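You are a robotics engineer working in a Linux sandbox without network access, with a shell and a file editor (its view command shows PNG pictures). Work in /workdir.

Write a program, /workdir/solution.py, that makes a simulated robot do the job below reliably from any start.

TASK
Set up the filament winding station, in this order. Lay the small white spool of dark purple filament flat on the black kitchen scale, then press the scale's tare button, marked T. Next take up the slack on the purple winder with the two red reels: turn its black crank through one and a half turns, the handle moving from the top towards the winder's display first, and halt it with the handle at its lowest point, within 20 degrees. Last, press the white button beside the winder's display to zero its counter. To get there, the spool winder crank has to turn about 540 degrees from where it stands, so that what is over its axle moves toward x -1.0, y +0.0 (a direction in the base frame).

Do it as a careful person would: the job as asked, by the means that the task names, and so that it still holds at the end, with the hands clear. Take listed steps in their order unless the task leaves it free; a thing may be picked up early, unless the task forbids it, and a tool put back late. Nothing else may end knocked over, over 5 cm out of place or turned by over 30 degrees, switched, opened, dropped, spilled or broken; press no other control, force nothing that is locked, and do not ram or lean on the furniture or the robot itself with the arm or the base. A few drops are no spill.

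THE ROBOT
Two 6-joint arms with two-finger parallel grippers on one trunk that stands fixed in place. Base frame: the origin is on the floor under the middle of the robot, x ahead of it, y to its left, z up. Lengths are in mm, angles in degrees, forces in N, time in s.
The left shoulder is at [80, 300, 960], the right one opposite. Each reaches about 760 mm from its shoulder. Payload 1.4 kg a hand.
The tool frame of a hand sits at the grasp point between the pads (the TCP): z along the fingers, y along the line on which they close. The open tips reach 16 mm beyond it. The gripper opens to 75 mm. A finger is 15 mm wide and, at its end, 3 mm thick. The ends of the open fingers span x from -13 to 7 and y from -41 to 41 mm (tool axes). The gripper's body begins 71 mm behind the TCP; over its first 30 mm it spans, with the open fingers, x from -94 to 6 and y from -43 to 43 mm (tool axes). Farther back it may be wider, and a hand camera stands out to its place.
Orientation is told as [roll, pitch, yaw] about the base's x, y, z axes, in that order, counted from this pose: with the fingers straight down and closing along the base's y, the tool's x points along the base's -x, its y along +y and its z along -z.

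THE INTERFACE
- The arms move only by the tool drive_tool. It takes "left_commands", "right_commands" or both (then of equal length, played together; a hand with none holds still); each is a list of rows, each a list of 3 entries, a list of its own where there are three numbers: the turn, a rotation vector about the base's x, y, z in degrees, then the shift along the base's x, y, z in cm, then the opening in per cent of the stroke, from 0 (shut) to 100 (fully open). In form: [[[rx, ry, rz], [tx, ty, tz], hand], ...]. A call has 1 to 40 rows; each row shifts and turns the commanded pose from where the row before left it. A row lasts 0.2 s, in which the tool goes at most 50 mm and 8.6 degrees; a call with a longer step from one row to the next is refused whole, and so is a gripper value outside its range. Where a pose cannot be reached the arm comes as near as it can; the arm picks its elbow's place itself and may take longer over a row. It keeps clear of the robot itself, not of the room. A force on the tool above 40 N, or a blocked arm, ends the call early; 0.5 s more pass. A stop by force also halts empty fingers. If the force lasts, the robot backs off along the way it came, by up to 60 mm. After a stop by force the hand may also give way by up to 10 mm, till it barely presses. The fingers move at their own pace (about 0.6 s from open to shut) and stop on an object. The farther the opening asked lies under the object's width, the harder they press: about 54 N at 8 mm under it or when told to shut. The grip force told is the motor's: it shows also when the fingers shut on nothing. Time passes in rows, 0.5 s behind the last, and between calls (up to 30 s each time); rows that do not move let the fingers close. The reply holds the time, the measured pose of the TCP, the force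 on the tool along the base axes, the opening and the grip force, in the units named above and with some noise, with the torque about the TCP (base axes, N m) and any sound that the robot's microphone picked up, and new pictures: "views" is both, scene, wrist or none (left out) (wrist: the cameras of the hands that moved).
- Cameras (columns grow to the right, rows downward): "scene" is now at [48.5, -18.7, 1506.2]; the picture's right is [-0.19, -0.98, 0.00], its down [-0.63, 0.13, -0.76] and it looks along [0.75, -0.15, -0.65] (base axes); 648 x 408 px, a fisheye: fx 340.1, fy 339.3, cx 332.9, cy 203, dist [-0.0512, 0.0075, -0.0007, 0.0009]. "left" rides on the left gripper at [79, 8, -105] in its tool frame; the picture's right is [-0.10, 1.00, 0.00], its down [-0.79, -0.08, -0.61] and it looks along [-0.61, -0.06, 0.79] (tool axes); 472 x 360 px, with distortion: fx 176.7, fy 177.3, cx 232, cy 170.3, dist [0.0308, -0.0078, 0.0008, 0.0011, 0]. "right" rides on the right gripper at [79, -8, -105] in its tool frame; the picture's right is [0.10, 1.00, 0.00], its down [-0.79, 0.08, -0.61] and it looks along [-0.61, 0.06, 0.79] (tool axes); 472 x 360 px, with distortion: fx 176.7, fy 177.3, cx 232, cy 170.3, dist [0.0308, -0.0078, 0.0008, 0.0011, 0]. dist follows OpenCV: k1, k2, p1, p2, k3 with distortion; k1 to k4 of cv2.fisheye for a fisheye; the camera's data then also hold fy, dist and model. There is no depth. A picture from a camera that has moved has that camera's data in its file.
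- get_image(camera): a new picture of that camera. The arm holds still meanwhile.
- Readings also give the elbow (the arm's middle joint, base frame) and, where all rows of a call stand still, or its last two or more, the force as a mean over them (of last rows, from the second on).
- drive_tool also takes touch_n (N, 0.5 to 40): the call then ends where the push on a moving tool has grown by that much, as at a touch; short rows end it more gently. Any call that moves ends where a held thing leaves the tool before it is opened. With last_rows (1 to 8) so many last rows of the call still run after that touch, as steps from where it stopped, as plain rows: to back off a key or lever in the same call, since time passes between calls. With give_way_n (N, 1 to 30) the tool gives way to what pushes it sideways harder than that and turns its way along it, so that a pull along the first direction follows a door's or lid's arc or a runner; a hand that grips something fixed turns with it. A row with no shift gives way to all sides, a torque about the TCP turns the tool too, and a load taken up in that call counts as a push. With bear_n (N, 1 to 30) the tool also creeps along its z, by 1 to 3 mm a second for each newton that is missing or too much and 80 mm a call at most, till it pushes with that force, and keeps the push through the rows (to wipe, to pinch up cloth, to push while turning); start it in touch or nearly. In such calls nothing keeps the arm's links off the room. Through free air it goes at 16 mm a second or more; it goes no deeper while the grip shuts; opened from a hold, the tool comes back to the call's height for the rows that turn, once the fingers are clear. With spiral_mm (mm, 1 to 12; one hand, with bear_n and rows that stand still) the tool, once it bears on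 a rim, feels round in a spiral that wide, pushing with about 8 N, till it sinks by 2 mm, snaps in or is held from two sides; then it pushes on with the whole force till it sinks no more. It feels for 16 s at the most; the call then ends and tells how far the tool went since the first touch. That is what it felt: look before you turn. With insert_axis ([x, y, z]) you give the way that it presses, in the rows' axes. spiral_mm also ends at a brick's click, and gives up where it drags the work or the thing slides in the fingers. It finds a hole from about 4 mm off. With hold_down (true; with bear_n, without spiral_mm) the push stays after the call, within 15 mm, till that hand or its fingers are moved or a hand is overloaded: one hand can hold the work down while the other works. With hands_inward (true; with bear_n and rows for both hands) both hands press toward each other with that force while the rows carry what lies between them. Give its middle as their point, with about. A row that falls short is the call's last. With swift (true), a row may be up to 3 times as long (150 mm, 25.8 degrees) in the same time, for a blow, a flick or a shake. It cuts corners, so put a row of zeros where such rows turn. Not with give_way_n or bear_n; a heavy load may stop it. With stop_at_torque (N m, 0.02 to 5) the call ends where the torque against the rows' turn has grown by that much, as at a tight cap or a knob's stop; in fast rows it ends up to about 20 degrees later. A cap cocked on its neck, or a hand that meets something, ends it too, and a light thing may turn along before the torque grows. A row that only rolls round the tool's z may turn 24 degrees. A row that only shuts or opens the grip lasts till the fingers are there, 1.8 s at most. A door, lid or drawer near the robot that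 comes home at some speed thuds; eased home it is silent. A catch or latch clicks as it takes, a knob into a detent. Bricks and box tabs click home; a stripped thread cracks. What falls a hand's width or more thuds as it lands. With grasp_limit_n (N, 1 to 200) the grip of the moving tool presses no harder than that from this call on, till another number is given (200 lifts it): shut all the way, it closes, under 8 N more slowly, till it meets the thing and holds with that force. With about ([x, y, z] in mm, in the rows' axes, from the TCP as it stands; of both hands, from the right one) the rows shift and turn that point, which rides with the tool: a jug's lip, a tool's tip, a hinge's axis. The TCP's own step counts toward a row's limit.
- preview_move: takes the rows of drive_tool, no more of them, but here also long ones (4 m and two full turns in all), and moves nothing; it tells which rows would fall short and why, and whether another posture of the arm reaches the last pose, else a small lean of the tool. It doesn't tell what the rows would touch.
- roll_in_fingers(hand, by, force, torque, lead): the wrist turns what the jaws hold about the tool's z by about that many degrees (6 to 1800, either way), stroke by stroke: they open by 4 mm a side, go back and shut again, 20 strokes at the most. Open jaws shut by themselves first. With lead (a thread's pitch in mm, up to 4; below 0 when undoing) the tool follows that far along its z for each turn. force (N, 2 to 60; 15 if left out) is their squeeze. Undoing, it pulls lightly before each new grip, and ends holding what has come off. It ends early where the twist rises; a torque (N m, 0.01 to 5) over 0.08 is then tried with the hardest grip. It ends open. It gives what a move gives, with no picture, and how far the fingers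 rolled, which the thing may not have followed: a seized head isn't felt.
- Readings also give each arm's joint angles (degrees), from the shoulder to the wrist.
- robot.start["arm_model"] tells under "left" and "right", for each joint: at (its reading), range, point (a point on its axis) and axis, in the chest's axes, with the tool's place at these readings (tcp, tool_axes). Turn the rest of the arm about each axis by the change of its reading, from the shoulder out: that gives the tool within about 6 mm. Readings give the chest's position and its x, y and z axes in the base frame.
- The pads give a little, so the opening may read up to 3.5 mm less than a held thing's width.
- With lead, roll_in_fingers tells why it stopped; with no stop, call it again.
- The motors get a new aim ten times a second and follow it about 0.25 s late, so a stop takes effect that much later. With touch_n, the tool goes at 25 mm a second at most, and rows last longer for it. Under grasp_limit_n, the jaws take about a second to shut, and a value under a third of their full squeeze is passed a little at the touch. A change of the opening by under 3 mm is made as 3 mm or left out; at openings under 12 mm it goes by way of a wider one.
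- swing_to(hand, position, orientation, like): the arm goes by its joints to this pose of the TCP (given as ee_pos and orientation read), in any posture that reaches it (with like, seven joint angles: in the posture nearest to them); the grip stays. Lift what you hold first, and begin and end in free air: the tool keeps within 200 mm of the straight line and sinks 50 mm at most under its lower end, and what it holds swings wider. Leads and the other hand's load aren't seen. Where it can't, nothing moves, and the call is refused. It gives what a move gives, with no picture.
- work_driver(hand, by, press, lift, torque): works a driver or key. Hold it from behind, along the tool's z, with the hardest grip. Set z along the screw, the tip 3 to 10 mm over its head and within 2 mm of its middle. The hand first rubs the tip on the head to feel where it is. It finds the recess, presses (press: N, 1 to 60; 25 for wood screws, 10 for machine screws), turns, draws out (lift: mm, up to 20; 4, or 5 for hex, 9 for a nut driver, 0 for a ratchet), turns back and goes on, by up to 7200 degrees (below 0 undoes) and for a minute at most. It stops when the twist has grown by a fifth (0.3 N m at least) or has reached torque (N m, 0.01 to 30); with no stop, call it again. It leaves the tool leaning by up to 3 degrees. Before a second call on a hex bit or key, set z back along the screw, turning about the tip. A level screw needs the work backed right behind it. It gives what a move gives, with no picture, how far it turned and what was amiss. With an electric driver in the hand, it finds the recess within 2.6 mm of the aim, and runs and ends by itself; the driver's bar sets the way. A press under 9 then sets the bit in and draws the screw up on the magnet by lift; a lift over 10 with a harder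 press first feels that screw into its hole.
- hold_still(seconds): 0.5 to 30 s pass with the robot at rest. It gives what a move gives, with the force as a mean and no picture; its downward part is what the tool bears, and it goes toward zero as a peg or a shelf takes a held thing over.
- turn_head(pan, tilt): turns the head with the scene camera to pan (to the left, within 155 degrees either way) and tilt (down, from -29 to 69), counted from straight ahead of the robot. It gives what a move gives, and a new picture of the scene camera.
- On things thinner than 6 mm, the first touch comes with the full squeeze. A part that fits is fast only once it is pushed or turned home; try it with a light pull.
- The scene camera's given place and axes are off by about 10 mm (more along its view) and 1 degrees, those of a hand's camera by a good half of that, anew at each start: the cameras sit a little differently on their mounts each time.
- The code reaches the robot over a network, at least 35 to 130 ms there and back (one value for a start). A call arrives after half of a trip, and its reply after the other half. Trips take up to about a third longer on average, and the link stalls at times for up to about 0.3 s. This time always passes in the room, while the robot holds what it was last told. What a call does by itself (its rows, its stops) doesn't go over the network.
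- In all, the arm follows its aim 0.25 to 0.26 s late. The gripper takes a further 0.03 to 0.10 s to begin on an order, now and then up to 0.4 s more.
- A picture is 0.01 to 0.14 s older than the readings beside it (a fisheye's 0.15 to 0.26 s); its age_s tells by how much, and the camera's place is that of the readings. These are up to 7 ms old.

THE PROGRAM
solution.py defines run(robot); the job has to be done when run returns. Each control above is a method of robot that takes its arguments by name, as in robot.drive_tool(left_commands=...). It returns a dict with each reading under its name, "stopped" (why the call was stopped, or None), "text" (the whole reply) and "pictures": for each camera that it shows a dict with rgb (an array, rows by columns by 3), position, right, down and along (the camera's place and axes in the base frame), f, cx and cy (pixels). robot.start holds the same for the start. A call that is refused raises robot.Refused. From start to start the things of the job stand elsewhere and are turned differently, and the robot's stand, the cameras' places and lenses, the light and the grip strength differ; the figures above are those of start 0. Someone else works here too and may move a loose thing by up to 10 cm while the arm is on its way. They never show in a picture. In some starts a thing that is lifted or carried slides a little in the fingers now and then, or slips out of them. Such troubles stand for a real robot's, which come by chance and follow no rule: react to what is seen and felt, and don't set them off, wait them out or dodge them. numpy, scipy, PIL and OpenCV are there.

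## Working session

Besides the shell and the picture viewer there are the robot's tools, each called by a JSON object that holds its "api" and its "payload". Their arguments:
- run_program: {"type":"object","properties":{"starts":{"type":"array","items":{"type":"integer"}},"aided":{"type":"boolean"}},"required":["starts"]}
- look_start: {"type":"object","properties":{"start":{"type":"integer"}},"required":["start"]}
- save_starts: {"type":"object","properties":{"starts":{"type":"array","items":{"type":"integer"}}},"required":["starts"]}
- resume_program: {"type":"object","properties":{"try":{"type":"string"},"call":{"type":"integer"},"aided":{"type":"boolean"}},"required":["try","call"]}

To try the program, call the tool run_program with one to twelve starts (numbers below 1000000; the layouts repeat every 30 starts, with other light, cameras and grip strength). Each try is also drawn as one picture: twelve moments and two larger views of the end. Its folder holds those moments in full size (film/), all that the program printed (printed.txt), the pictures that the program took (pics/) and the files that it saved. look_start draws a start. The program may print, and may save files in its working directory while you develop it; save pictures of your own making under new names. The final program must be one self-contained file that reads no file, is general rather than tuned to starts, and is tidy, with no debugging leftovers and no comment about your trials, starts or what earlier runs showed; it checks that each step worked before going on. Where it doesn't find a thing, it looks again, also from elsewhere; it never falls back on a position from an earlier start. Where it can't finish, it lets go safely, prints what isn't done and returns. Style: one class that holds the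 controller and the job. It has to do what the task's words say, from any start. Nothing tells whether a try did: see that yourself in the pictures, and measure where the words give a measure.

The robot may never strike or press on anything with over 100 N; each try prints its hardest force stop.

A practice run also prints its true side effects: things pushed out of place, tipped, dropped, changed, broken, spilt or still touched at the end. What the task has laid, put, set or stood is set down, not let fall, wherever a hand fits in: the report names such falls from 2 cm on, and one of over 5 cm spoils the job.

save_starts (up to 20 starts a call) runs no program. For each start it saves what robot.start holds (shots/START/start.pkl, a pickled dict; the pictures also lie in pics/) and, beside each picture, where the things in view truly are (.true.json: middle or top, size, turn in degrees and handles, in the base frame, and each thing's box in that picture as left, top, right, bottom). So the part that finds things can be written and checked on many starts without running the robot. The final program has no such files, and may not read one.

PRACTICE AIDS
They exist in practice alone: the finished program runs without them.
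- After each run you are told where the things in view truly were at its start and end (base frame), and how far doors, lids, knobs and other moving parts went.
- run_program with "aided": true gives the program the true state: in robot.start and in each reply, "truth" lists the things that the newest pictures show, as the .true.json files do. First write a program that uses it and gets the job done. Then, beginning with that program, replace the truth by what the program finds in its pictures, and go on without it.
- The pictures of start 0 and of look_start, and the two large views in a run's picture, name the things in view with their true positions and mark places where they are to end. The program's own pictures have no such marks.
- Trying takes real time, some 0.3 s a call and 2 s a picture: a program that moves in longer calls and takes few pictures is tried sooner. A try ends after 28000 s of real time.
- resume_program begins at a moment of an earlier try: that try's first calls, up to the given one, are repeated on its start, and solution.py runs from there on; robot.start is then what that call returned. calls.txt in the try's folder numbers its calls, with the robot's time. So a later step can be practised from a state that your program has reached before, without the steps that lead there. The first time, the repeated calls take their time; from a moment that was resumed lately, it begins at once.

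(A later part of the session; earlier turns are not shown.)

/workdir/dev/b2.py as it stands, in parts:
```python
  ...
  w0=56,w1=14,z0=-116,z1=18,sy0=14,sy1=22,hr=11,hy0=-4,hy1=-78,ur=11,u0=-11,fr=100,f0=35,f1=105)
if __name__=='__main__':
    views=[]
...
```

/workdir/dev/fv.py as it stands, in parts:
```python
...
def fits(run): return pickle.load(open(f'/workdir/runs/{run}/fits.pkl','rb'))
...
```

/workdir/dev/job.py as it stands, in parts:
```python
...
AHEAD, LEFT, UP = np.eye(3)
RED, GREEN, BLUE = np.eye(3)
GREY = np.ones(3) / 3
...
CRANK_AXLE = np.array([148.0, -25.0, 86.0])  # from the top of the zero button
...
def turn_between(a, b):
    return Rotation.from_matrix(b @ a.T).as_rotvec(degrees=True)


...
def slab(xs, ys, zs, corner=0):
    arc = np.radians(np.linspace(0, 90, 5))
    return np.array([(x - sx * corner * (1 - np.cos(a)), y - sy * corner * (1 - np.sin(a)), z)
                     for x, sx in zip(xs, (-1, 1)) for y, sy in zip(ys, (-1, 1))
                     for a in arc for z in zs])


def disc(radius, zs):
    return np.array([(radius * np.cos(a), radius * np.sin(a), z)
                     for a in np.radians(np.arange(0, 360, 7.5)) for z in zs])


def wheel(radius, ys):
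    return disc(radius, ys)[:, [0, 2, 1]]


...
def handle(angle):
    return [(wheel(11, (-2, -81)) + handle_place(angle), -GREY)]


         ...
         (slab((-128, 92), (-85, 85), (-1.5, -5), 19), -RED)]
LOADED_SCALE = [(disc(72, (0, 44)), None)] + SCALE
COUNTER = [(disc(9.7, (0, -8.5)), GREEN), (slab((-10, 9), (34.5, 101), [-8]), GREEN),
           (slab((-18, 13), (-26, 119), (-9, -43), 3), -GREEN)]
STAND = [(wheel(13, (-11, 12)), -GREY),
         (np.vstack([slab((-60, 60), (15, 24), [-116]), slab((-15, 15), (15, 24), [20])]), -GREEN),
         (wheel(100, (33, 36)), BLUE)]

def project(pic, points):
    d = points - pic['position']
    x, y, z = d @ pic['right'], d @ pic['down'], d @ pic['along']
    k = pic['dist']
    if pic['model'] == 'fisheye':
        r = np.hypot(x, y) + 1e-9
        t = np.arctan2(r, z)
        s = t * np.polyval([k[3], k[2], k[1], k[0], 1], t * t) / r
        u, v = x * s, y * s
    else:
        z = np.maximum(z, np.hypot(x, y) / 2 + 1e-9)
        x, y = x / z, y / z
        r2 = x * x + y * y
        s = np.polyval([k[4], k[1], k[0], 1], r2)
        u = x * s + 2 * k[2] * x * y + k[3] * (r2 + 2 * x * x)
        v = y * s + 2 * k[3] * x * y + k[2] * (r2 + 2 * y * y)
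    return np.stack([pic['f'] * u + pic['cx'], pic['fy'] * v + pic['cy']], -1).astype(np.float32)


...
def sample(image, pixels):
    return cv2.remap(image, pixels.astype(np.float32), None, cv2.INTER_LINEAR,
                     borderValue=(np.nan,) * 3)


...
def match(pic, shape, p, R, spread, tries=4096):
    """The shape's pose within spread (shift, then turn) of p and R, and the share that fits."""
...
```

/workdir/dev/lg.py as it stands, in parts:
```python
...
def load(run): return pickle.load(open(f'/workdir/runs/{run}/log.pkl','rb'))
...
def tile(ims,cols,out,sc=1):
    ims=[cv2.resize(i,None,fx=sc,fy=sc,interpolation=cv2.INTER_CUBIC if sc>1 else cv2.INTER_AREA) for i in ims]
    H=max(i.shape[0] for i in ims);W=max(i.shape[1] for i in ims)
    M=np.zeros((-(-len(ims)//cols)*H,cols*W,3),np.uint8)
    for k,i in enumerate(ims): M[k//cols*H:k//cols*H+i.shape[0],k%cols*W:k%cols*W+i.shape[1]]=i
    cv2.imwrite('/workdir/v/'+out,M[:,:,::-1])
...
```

View /workdir/v/a.png

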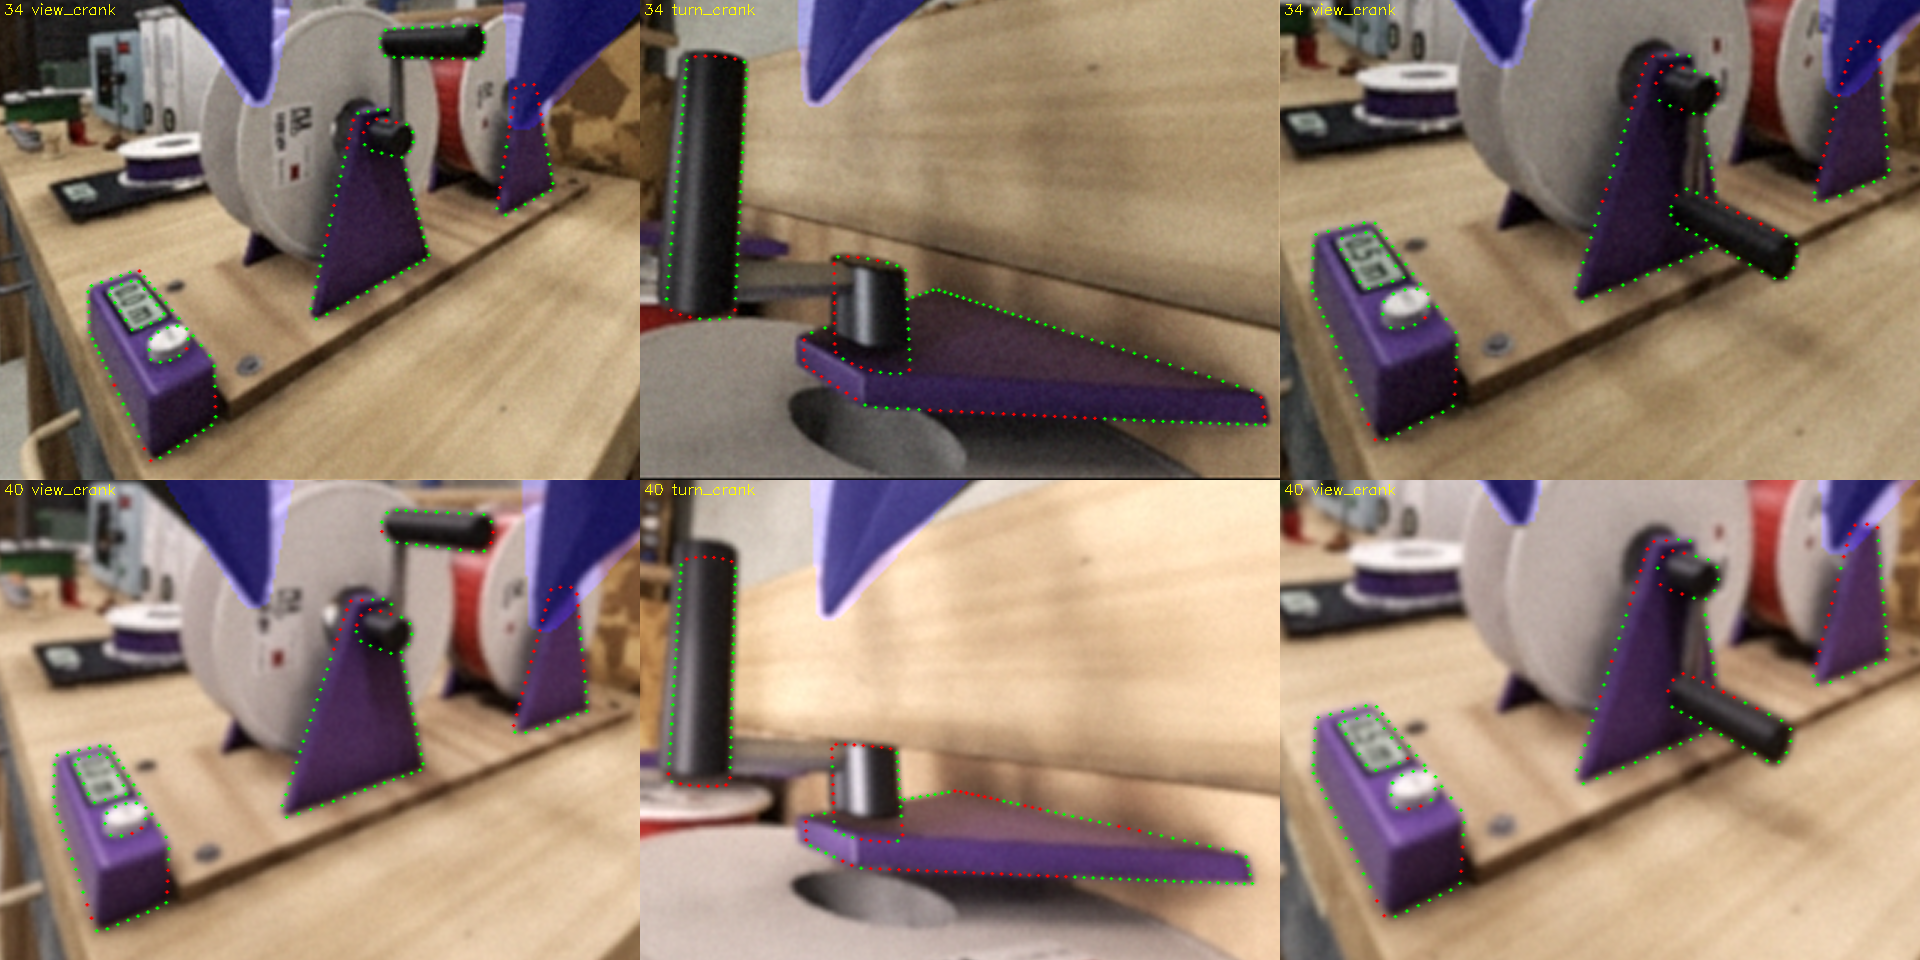

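```bash
cd /workdir; python - <<'E'
s=open('dev/job.py').read()
a=s.index('COUNTER = ['); b=s.index('def project(')
s=s[:a]+'''COUNTER = [(disc(9.2, (0, -6.7)), GREEN), (slab((-9, 9), (33, 94), [-7.4]), GREEN),
           (slab((-16.5, 15.3), (-24.2, 114.6), (-10.3, -41.2), 3), -GREEN)]
SUPPORT = np.vstack([slab((-58.3, 58.3), (16, 25), [-115]), slab((-14.2, 14.2), (16, 25), [17.4])])
WINDER = [(wheel(12, (-10.5, 13)), -GREY), (SUPPORT, -GREEN), (SUPPORT + 238 * AHEAD, -GREEN),
          *[(corners - CRANK_AXLE, colour) for corners, colour in COUNTER]]


'''+s[b:]
s=s.replace("wheel(11, (-2, -81))","wheel(10.5, (0, -74))").replace('+ STAND','+ WINDER')
open('dev/job.py','w').write(s)
E
cat > dev/e3.py <<'E'
import sys,pickle,glob; sys.path.insert(0,'/workdir/dev')
from job import *
np.set_printoptions(precision=1,suppress=True,linewidth=200)
for d in sorted(glob.glob('/workdir/runs/01[01]_*')):
    for f in pickle.load(open(d+'/fits.pkl','rb')):
        if f['name']!='crank': continue
        T=f['T']['spool winder crank']; pic=f['pic']; side='view_crank' in f['where']; a=T['now']+8*side
        shape=handle(a)+(WINDER if side else WINDER[:2])
        p,R,q=match(pic,shape,f['p'],f['R'],(35,35,35,7,7,7) if side else (12,12,12,3,3,3))
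        err=R@f['R'].T; tcp=f['tcp'][0]; axle=tcp+err.T@(p-tcp)
        _,Rh,qh=match(pic,handle(a),p,R,(1,1,1,.1,40,.1),128)
        print(d[-2:],'side ' if side else 'close','%.2f'%q,axle-T['pivot'],turn_between(np.eye(3),R),'angle err %.1f q %.2f'%(a-turn_between(np.eye(3),R.T@Rh)[1]-T['now'],qh),T['now'])
E
python dev/e3.py; grep -n "wind" runs/011_start38/printed.txt | cut -c1-150 | sed -n 8,60p
```

```text
t5 side  0.78 [-0.9  1.8 -2.3] [-3.4 -0.8  0.3] angle err -1.4 q 0.90 0.0
t5 close 0.62 [1.5 5.  1.8] [ 0.8 -1.3 -0.6] angle err 0.1 q 0.69 0.0
t5 side  0.68 [-1.3  2.  -2.9] [-0.1 -0.6  0.8] angle err 1.1 q 0.78 542.0
32 side  0.80 [-1.8  7.9 -2.8] [-0.   0.4  2.8] angle err -0.6 q 0.94 0.0
32 close 0.68 [  2.    1.4 -10.4] [-1.8  1.7  1. ] angle err -0.2 q 0.83 0.0
32 side  0.74 [-1.6  6.5 -5.6] [0.5 1.5 2. ] angle err 1.0 q 0.70 525.2
32 close 0.55 [ -1.6   2.3 -10.6] [-1.7 -0.5  0.8] angle err 0.1 q 0.67 525.2
32 side  0.73 [-1.7  6.7 -4.8] [2.7 1.6 1.7] angle err 1.0 q 0.71 541.1
34 side  0.80 [ 2.1 -0.9  1.5] [-4.  -3.9  2.4] angle err -0.8 q 0.97 0.0
34 close 0.64 [-4.1  4.9  1.9] [-0.5  0.1 -1.2] angle err -0.1 q 0.64 0.0
34 side  0.69 [ 2.4 -1.1  1.1] [ 0.8 -1.2  0.3] angle err 1.1 q 0.71 540.2
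37 side  0.76 [-6.5  3.4 -2.6] [-0.3  1.5 -1.3] angle err -0.7 q 0.91 0.0
37 close 0.70 [ 2.5  6.9 -3.1] [0.3 0.6 2. ] angle err -0.1 q 0.85 0.0
37 side  0.71 [-7.3  8.  -4.4] [ 0.4 -0.3  1.6] angle err 0.8 q 0.71 533.2
38 side  0.78 [-4.6  8.3 -6.6] [0.1 3.5 0.1] angle err -0.4 q 0.91 0.0
38 close 0.66 [  4.9   4.  -11.2] [0.2 1.6 1.8] angle err -0.2 q 0.85 0.0
38 side  0.74 [-5.3  9.1 -7.6] [0.5 2.  2.3] angle err 0.6 q 0.69 520.3
39 side  0.79 [-2.1  6.1 -3.4] [ 1.1  1.7 -0.2] angle err -0.7 q 0.94 0.0
39 close 0.61 [ 6.2  2.7 -8. ] [-1.2 -0.   0.5] angle err 0.1 q 0.78 0.0
39 side  0.73 [ 0.2  6.8 -8.4] [ 0.4 -0.1  1. ] angle err 2.0 q 0.68 529.6
40 side  0.73 [-6.1  4.2  4.4] [ 0.6 -2.6  0.4] angle err -2.1 q 0.87 0.0
40 close 0.55 [-5.8  1.5  5.5] [-1.   0.2  3.2] angle err -0.2 q 0.61 0.0
40 side  0.66 [-6.3  4.4  0.4] [ 0.8 -0.9  3. ] angle err 2.3 q 0.68 537.8
41 side  0.80 [-1.6  0.2  6.3] [-0.5 -3.2  0.3] angle err -0.5 q 0.95 0.0
41 close 0.68 [-5.2  1.   7. ] [-0.3  1.8  1. ] angle err -0.1 q 0.86 0.0
41 side  0.73 [-2.2 -0.6  7. ] [ 0.6 -1.5 -0.1] angle err 0.8 q 0.79 549.1
54 side  0.78 [-6.9  2.8  2.1] [-1.  -0.8  0.4] angle err -0.4 q 0.94 0.0
54 close 0.69 [-2.1  1.6  3.1] [0.5 0.5 2. ] angle err 0.0 q 0.86 0.0
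54 side  0.72 [-7.1  3.5  0.7] [0.8 0.5 2.3] angle err 1.1 q 0.65 537.8
61: 46   FIT handle wind/view_crank q=0.82 [ 640.1 -186.3  979.1] d [-0.   0.  -0.1] r [-0.2  6.4  0. ] true angle 0.0
62: 47 wind/turn_crank/move [ 570.2 -277.2 1091.5] err [ 1.  -1.1 -1.4] [-0.1  0.1  0. ] F [4.6, -2.3, 3.2] gap 75.0 elbow 93.3
63: 48 wind/turn_crank/move [ 612.7 -253.9 1070.6] err [-0.7  0.2  2. ] [-0.   0.1  0.1] F [-6.4, -0.2, -1.6] gap 75.0 elbow 86.8
64: 49   FIT tips wind/turn_crank q=0.47 [ 2.   6.8 -3.7] d [ 2.   6.8 -3.7] r [ 0.  0. -0.]
65: 49   FIT crank wind/turn_crank q=0.44 [ 641.1 -196.5  982.4] d [  1.  -10.1   3.2] r [-0.  -1.   1.1] true angle 0.0
66: 50 wind/turn_crank/move [ 657.4 -232.2 1044.6] err [-0.1 -0.1  0.3] [-0.1 -0.2  0.1] F [-0.2, -1.2, 1.4] gap 75.0 elbow 77.7
67: 51 wind/turn_crank [ 660.1 -232.6 1048.9] gap 23.6 58.5
68: 52 wind/turn_crank [ 624.5 -236.3 1034.1] err [10.5 -2.8 -6.2] [ 0.6  1.2 -2.7] F [13.8, 2.4, 2.4] gap 23.6 elbow 113.4
69: 53 wind/turn_crank [ 622.3 -236.7 1030.2] err [-2.2 -0.4 -3.9] [0.1 0.5 0.1] F [-0.2, 0.7, 1.3] gap 52.7 elbow 114.1
70: 54 wind/turn_crank [ 617.5 -233.3 1035.9] err [-0.3  0.  -0.3] [ 0.1 -0.  -0.1] F [-7.5, -0.4, -2.8] gap 52.7 elbow 80.8
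71: 55 wind/turn_crank [ 617.7 -233.5 1036. ] gap 23.2 59.2
72: 56 wind/turn_crank [ 597.3 -237.   998.6] err [  9.5  -2.7 -10.9] [ 1.   2.9 -2.8] F [16.2, 3.0, 1.6] gap 23.2 elbow 121.1
73: 57 wind/turn_crank [ 597.1 -237.1  996.7] err [-0.2 -0.1 -1.9] [ 0.4  0.1 -0.1] F [0.7, 0.2, 2.0] gap 52.1 elbow 121.2
74: 58 wind/turn_crank [ 582.  -234.1  994.7] err [-0.1  0.4 -1.8] [-0.1  0.4  0. ] F [-8.8, 0.6, -1.2] gap 52.1 elbow 86.3
75: 59 wind/turn_crank [ 587.9 -234.8  999.6] gap 23.9 58.8
76: 60 wind/turn_crank [ 594.1 -238.   955.8] err [10.  -3.6 -0.4] [ 0.5  0.5 -2.6] F [12.7, 2.9, 3.9] gap 23.9 elbow 121.4
77: 61 wind/turn_crank [ 590.7 -238.4  950. ] err [-3.4 -0.4 -5.8] [0.3 0.9 0.2] F [-1.8, 1.0, 1.5] gap 52.7 elbow 122.0
78: 62 wind/turn_crank [ 582.2 -234.6  947.9] err [-0.  -0.1  0.8] [-0.1  0.1  0.3] F [-7.1, 0.9, -1.2] gap 52.7 elbow 91.3
79: 63 wind/turn_crank [ 592.1 -235.1  956.5] gap 23.2 59.2
80: 64 wind/turn_crank [ 622.3 -237.6  921.3] err [ 7.8 -4.2  3.9] [ 0.5  0.1 -2.7] F [8.2, 0.8, 2.9] gap 23.2 elbow 113.8
81: 65 wind/turn_crank [ 619.4 -235.8  917.9] err [-2.9  1.8 -3.4] [0.4 0.5 0.3] F [0.6, 0.2, 1.2] gap 52.4 elbow 114.4
82: 66 wind/turn_crank [ 617.4 -232.8  915.6] err [0.9 0.6 5.1] [ 0.2 -0.7 -0.1] F [-5.8, -0.7, 0.7] gap 52.4 elbow 92.5
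83: 67 wind/turn_crank [ 621.2 -232.6  919.2] gap 22.6 59.1
84: 68 wind/turn_crank [ 667.3 -234.3  907.1] err [ 3.3 -2.4 -2.5] [ 0.7  1.5 -1.3] F [-1.3, 1.0, 2.8] gap 22.6 elbow 100.2
85: 69 wind/turn_crank [ 667.1 -233.4  907.6] err [-0.2  0.9  0.5] [0.4 0.1 0.2] F [-3.3, -0.2, 2.6] gap 52.7 elbow 100.1
86: 70 wind/turn_crank [ 664.8 -232.3  899.6] err [-0.3 -0.5 -6.5] [-0.1  0.3  0.1] F [1.6, 0.0, -2.3] gap 52.7 elbow 87.3
87: 71 wind/turn_crank [ 666.3 -231.7  902.8] gap 21.7 58.9
88: 72 wind/turn_crank [ 708.7 -233.4  916.2] err [  3.6  -2.9 -19.9] [ 0.9  4.9 -1.7] F [-2.0, 1.0, -0.8] gap 21.7 elbow 86.2
89: 73 wind/turn_crank [ 708.5 -232.1  918.1] err [-0.2  1.3  1.9] [ 0.3 -0.3  0.1] F [-1.7, 0.6, 0.7] gap 52.7 elbow 86.3
90: 74 wind/turn_crank [ 696.9 -231.4  920.9] err [-0.3 -0.6 -2.8] [-0.1 -0.1 -0.1] F [1.4, 0.1, -3.5] gap 52.7 elbow 81.6
91: 75 wind/turn_crank [ 693.9 -231.1  914.6] gap 22.9 59.3
92: 76 wind/turn_crank [ 728.1 -232.3  942.3] err [  8.6  -2.2 -27.5] [ 0.7  6.8 -2.5] F [1.8, 1.2, 0.0] gap 22.9 elbow 78.9
93: 77 wind/turn_crank [ 727.5 -230.4  946.6] err [-0.6  1.9  4.3] [ 0.2 -0.8  0.4] F [-3.2, 0.5, 0.7] gap 52.1 elbow 78.7
94: 78 wind/turn_crank [ 713.5 -231.4  945.1] err [ 0.5 -1.1 -0. ] [ 0.1  0.  -0.1] F [0.1, 0.3, -2.4] gap 52.1 elbow 77.2
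95: 79 wind/turn_crank [ 713.1 -231.3  943.8] gap 23.2 59.4
96: 80 wind/turn_crank [ 729.2 -231.7  977.8] err [ 10.3  -1.6 -18.6] [ 1.5  5.9 -1.8] F [4.7, 2.1, -4.2] gap 23.2 elbow 77.1
97: 81 wind/turn_crank [ 728.8 -229.6  983.2] err [-0.4  2.1  5.4] [ 0.2 -1.   0.5] F [-4.5, -0.2, 1.3] gap 52.1 elbow 76.6
98: 82 wind/turn_crank [ 720.7 -229.6  974.1] err [0.3 0.4 0.7] [ 0.   0.  -0.2] F [-0.7, 0.2, -2.6] gap 52.1 elbow 74.3
99: 83 wind/turn_crank [ 721.7 -230.5  979.4] gap 23.2 59.1
100: 84 wind/turn_crank [ 714.3 -231.1 1017. ] err [ 7.1 -0.6 -6.1] [ 1.2  2.9 -0.6] F [9.6, 1.3, -2.4] gap 23.2 elbow 80.4
101: 85 wind/turn_crank [ 714.3 -230.9 1023.1] err [0.  0.2 6.1] [ 0.3 -1.   0.3] F [-2.2, 0.2, 0.6] gap 52.1 elbow 79.7
102: 86 wind/turn_crank [ 712.2 -230.8 1009.4] err [ 0.3 -0.5 -0.5] [ 0.1 -0.  -0.2] F [-0.9, -0.1, -3.0] gap 52.1 elbow 74.1
103: 87 wind/turn_crank [ 714.1 -231.3 1020. ] gap 23.2 58.9
104: 88 wind/turn_crank [ 683.7 -231.5 1043.9] err [ 5.6 -0.1 -2.8] [ 1.1  1.8 -1. ] F [14.7, -0.1, -3.5] gap 23.6 elbow 91.8
105: 89 wind/turn_crank [ 683.2 -231.4 1042.3] err [-0.5  0.1 -1.6] [0.1 0.2 0.2] F [-0.4, 0.5, 1.5] gap 52.4 elbow 92.0
106: 90 wind/turn_crank [ 682.8 -231.  1043.2] err [-0.6  0.2  6. ] [-0.2 -0.6  0.3] F [-8.4, 1.1, -1.4] gap 52.4 elbow 75.7
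107: 91 wind/turn_crank [ 684.7 -231.6 1044.7] gap 23.9 59.1
108: 92 wind/turn_crank [ 646.7 -233.3 1045.5] err [ 7.8 -0.6 -5.2] [ 0.7  1.2 -1.7] F [16.1, 2.9, 1.6] gap 23.9 elbow 105.6
109: 93 wind/turn_crank [ 643.9 -232.8 1039.6] err [-2.8  0.5 -5.9] [-0.1  0.7  0.3] F [-1.6, 0.6, -0.1] gap 52.7 elbow 106.5
110: 94 wind/turn_crank [ 644.4 -231.1 1045.2] err [-0.7  1.4  1. ] [-0.  -0.2  0. ] F [-9.2, 0.2, -2.5] gap 52.7 elbow 78.7
111: 95 wind/turn_crank [ 643.9 -231.  1043.9] gap 22.6 59.3
112: 96 wind/turn_crank [ 613.  -234.6 1019.2] err [  8.7  -0.8 -13.4] [ 0.3  2.7 -1.9] F [17.1, 3.7, 1.5] gap 22.6 elbow 116.5
113: 97 wind/turn_crank [ 611.4 -234.  1015. ] err [-1.6  0.6 -4.2] [0.3 0.8 0.2] F [-2.1, 0.1, 1.4] gap 52.7 elbow 117.1
```

```bash
cd /workdir; for r in runs/011_*; do echo $r $(grep -c . $r/printed.txt); grep -E "TRUTH|>>" $r/printed.txt | cut -c1-170 | awk '!s[substr($0,1,22)]++' | head -6; done; ls runs/011_start40; cat runs/011_start40/calls.txt | head -5
```

```text
runs/011_start32 163
   TRUTH part-used spool [548.0, 28.0, 881.0] -> [549.0, 31.0, 881.0] 156.0 0
   >> heard: click
runs/011_start33 9
runs/011_start34 149
   TRUTH part-used spool [624.0, 91.0, 881.0] -> [626.0, 94.0, 881.0] 78.0 0
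   >> heard: click
runs/011_start36 84
   TRUTH part-used spool [658.0, 16.0, 881.0] -> [651.0, 20.0, 881.0] -119.0 0
runs/011_start37 150
   TRUTH part-used spool [533.0, 72.0, 881.0] -> [537.0, 76.0, 881.0] 90.0 0
   >> heard: click
runs/011_start38 133
   TRUTH part-used spool [656.0, 52.0, 881.0] -> [640.0, 58.0, 886.0] 49.0 4
   >> heard: click
runs/011_start39 150
   TRUTH part-used spool [617.0, 33.0, 881.0] -> [614.0, 34.0, 881.0] 47.0 0
   >> heard: click
runs/011_start40 152
   TRUTH part-used spool [547.0, 101.0, 881.0] -> [546.0, 104.0, 911.0] -158.0 1
   >> heard: click
runs/011_start41 187
   TRUTH part-used spool [645.0, 54.0, 881.0] -> [640.0, 56.0, 881.0] 90.0 0
   >> heard: click
runs/011_start42 37
   TRUTH part-used spool [670.0, 49.0, 881.0] -> [717.0, 44.0, 881.0] -1.0 0
   >> heard: click
   >> stopped in row 22 (left hand): the force on the tool passed its limit at 40 N (the readings are from after the stop); the commanded pose is now the measured one
runs/011_start54 156
   TRUTH part-used spool [653.0, -6.0, 881.0] -> [659.0, -8.0, 881.0] 21.0 0
   >> heard: click
runs/011_start57 15
   >> stopped in row 9 (left hand): the force on the tool passed its limit at 40 N (the readings are from after the stop); the commanded pose is now the measured one
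calls.txt
film
film.png
fits.pkl
log.pkl
pics
printed.txt
solution.py
1 1.4 s drive_tool
2 3.9 s drive_tool
3 5.4 s drive_tool
4 8.0 s drive_tool
5 9.3 s turn_head
```

```bash
cd /workdir; cat > dev/e4.py <<'E'
import sys,pickle,glob; sys.path.insert(0,'/workdir/dev')
from job import *; from lg import tile
def patch(pic,shape,p,R,k):
    (x0,y0,z),(x1,y1,_)=shape[k][0].min(0),shape[k][0].max(0)
    x,y=np.meshgrid(np.linspace(x1,x0,40),np.linspace(y1,y0,120),indexing='ij')
    return sample(pic['rgb'].astype(np.float32),project(pic,np.dstack([x,y,0*x+z])@R.T+p))
if __name__=='__main__':
    ims=[]
    for d in sorted(glob.glob('/workdir/runs/01[01]_*')):
        row=[]
        for f in pickle.load(open(d+'/fits.pkl','rb')):
            if 'hand' not in f['pic'] or f['name'] not in('SCALE','LOADED_SCALE','COUNTER') or 'press' in f['where']: continue
            shape=globals()[f['name']]; p,R,q=match(f['pic'],shape,*f['out'][:2],(15,15,15,3,3,3),512)
            im=np.nan_to_num(patch(f['pic'],shape,p,R,{'SCALE':0}.get(f['name'],1))).astype(np.uint8); row.append(np.pad(im,((2,2),(2,2),(0,0))))
        if len(row)>=3: ims+=(row+[0*row[0]]*5)[:5]
    tile(ims,5,'a.png',2)
E
python dev/e4.py
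```

```text
(no output)
```

View /workdir/v/a.png

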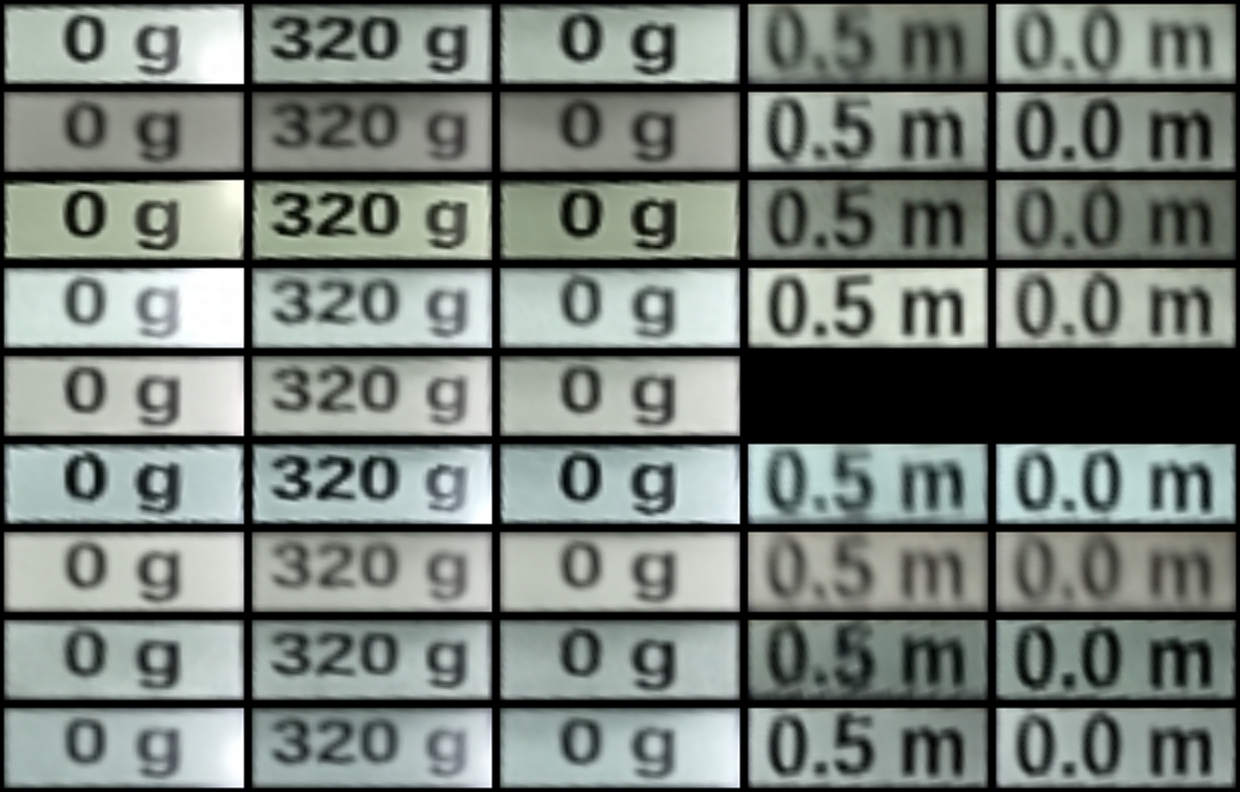

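```bash
cd /workdir; cat > dev/e5.py <<'E'
from e4 import *
P=[]
for d in sorted(glob.glob('/workdir/runs/01[01]_*')):
    for f in pickle.load(open(d+'/fits.pkl','rb')):
        if 'hand' not in f['pic'] or f['name'] not in('SCALE','LOADED_SCALE','COUNTER') or 'press' in f['where']: continue
        shape=globals()[f['name']]; p,R,q=match(f['pic'],shape,*f['out'][:2],(15,15,15,3,3,3),512)
        P.append((f['name'],f['where'],patch(f['pic'],shape,p,R,{'SCALE':0}.get(f['name'],1))))
pickle.dump(P,open('/workdir/v/disp.pkl','wb'))
E
cd dev; python e5.py; cat > e6.py <<'E'
import pickle,numpy as np,cv2
P=pickle.load(open('/workdir/v/disp.pkl','rb'))
for a,b,w in ((7.5,11,2.5),(7.5,12,2.5),(7,12,3),(7.5,11.5,3),(7.5,13,3)):
    y,x=np.mgrid[-13:14,-12:13]
    ring=-np.exp(-((np.hypot(x/a,y/b)-1)*a/w)**2).astype(np.float32)
    out={}
    for n,wh,im in P:
        c=53 if n=='COUNTER' else 41
        g=np.nan_to_num(im)[:,c-16:c+17,1]
        out.setdefault((n,wh),[]).append(round(100*cv2.matchTemplate(g,ring,cv2.TM_CCOEFF_NORMED).max()))
    print(a,b,w)
    for k,v in out.items(): print('  ',k,v)
E
python e6.py
```

```text
7.5 11 2.5
   ('SCALE', 'lay_spool/view_scale') [88, 84, 87, 89, 89, 86, 85, 86, 88, 88, 86, 88]
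   ('LOADED_SCALE', 'lay_spool/view_scale') [30, 37, 32, 33, 42, 33, 39, 29, 39]
   ('LOADED_SCALE', 'tare/view_scale') [89, 84, 89, 91, 89, 90, 89, 86, 85]
   ('COUNTER', 'zero/view_counter') [65, 86, 65, 85, 61, 85, 63, 87, 65, 86, 63, 89, 72, 85, 59, 84]
7.5 12 2.5
   ('SCALE', 'lay_spool/view_scale') [81, 77, 80, 84, 83, 79, 79, 79, 82, 82, 79, 82]
   ('LOADED_SCALE', 'lay_spool/view_scale') [22, 30, 25, 26, 36, 26, 33, 21, 32]
   ('LOADED_SCALE', 'tare/view_scale') [83, 79, 83, 86, 83, 86, 84, 81, 78]
   ('COUNTER', 'zero/view_counter') [62, 90, 59, 90, 56, 89, 58, 91, 61, 91, 58, 90, 68, 89, 55, 89]
7 12 3
   ('SCALE', 'lay_spool/view_scale') [83, 80, 81, 85, 85, 82, 81, 81, 84, 84, 82, 84]
   ('LOADED_SCALE', 'lay_spool/view_scale') [28, 37, 30, 33, 42, 32, 41, 29, 38]
   ('LOADED_SCALE', 'tare/view_scale') [84, 82, 85, 89, 86, 86, 86, 84, 80]
   ('COUNTER', 'zero/view_counter') [68, 92, 64, 91, 61, 91, 63, 93, 68, 92, 65, 93, 75, 90, 59, 90]
7.5 11.5 3
   ('SCALE', 'lay_spool/view_scale') [85, 82, 84, 87, 87, 84, 83, 84, 86, 86, 84, 86]
   ('LOADED_SCALE', 'lay_spool/view_scale') [26, 34, 28, 29, 39, 30, 36, 26, 35]
   ('LOADED_SCALE', 'tare/view_scale') [87, 83, 87, 89, 87, 88, 87, 85, 82]
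   ('COUNTER', 'zero/view_counter') [65, 90, 64, 89, 60, 89, 62, 91, 65, 90, 63, 91, 73, 89, 58, 88]
7.5 13 3
   ('SCALE', 'lay_spool/view_scale') [77, 73, 76, 80, 79, 75, 76, 76, 79, 78, 76, 78]
   ('LOADED_SCALE', 'lay_spool/view_scale') [18, 26, 19, 22, 30, 21, 29, 18, 27]
   ('LOADED_SCALE', 'tare/view_scale') [80, 77, 80, 83, 81, 82, 82, 79, 76]
   ('COUNTER', 'zero/view_counter') [60, 92, 55, 92, 55, 91, 58, 93, 59, 92, 56, 92, 67, 92, 55, 91]
```

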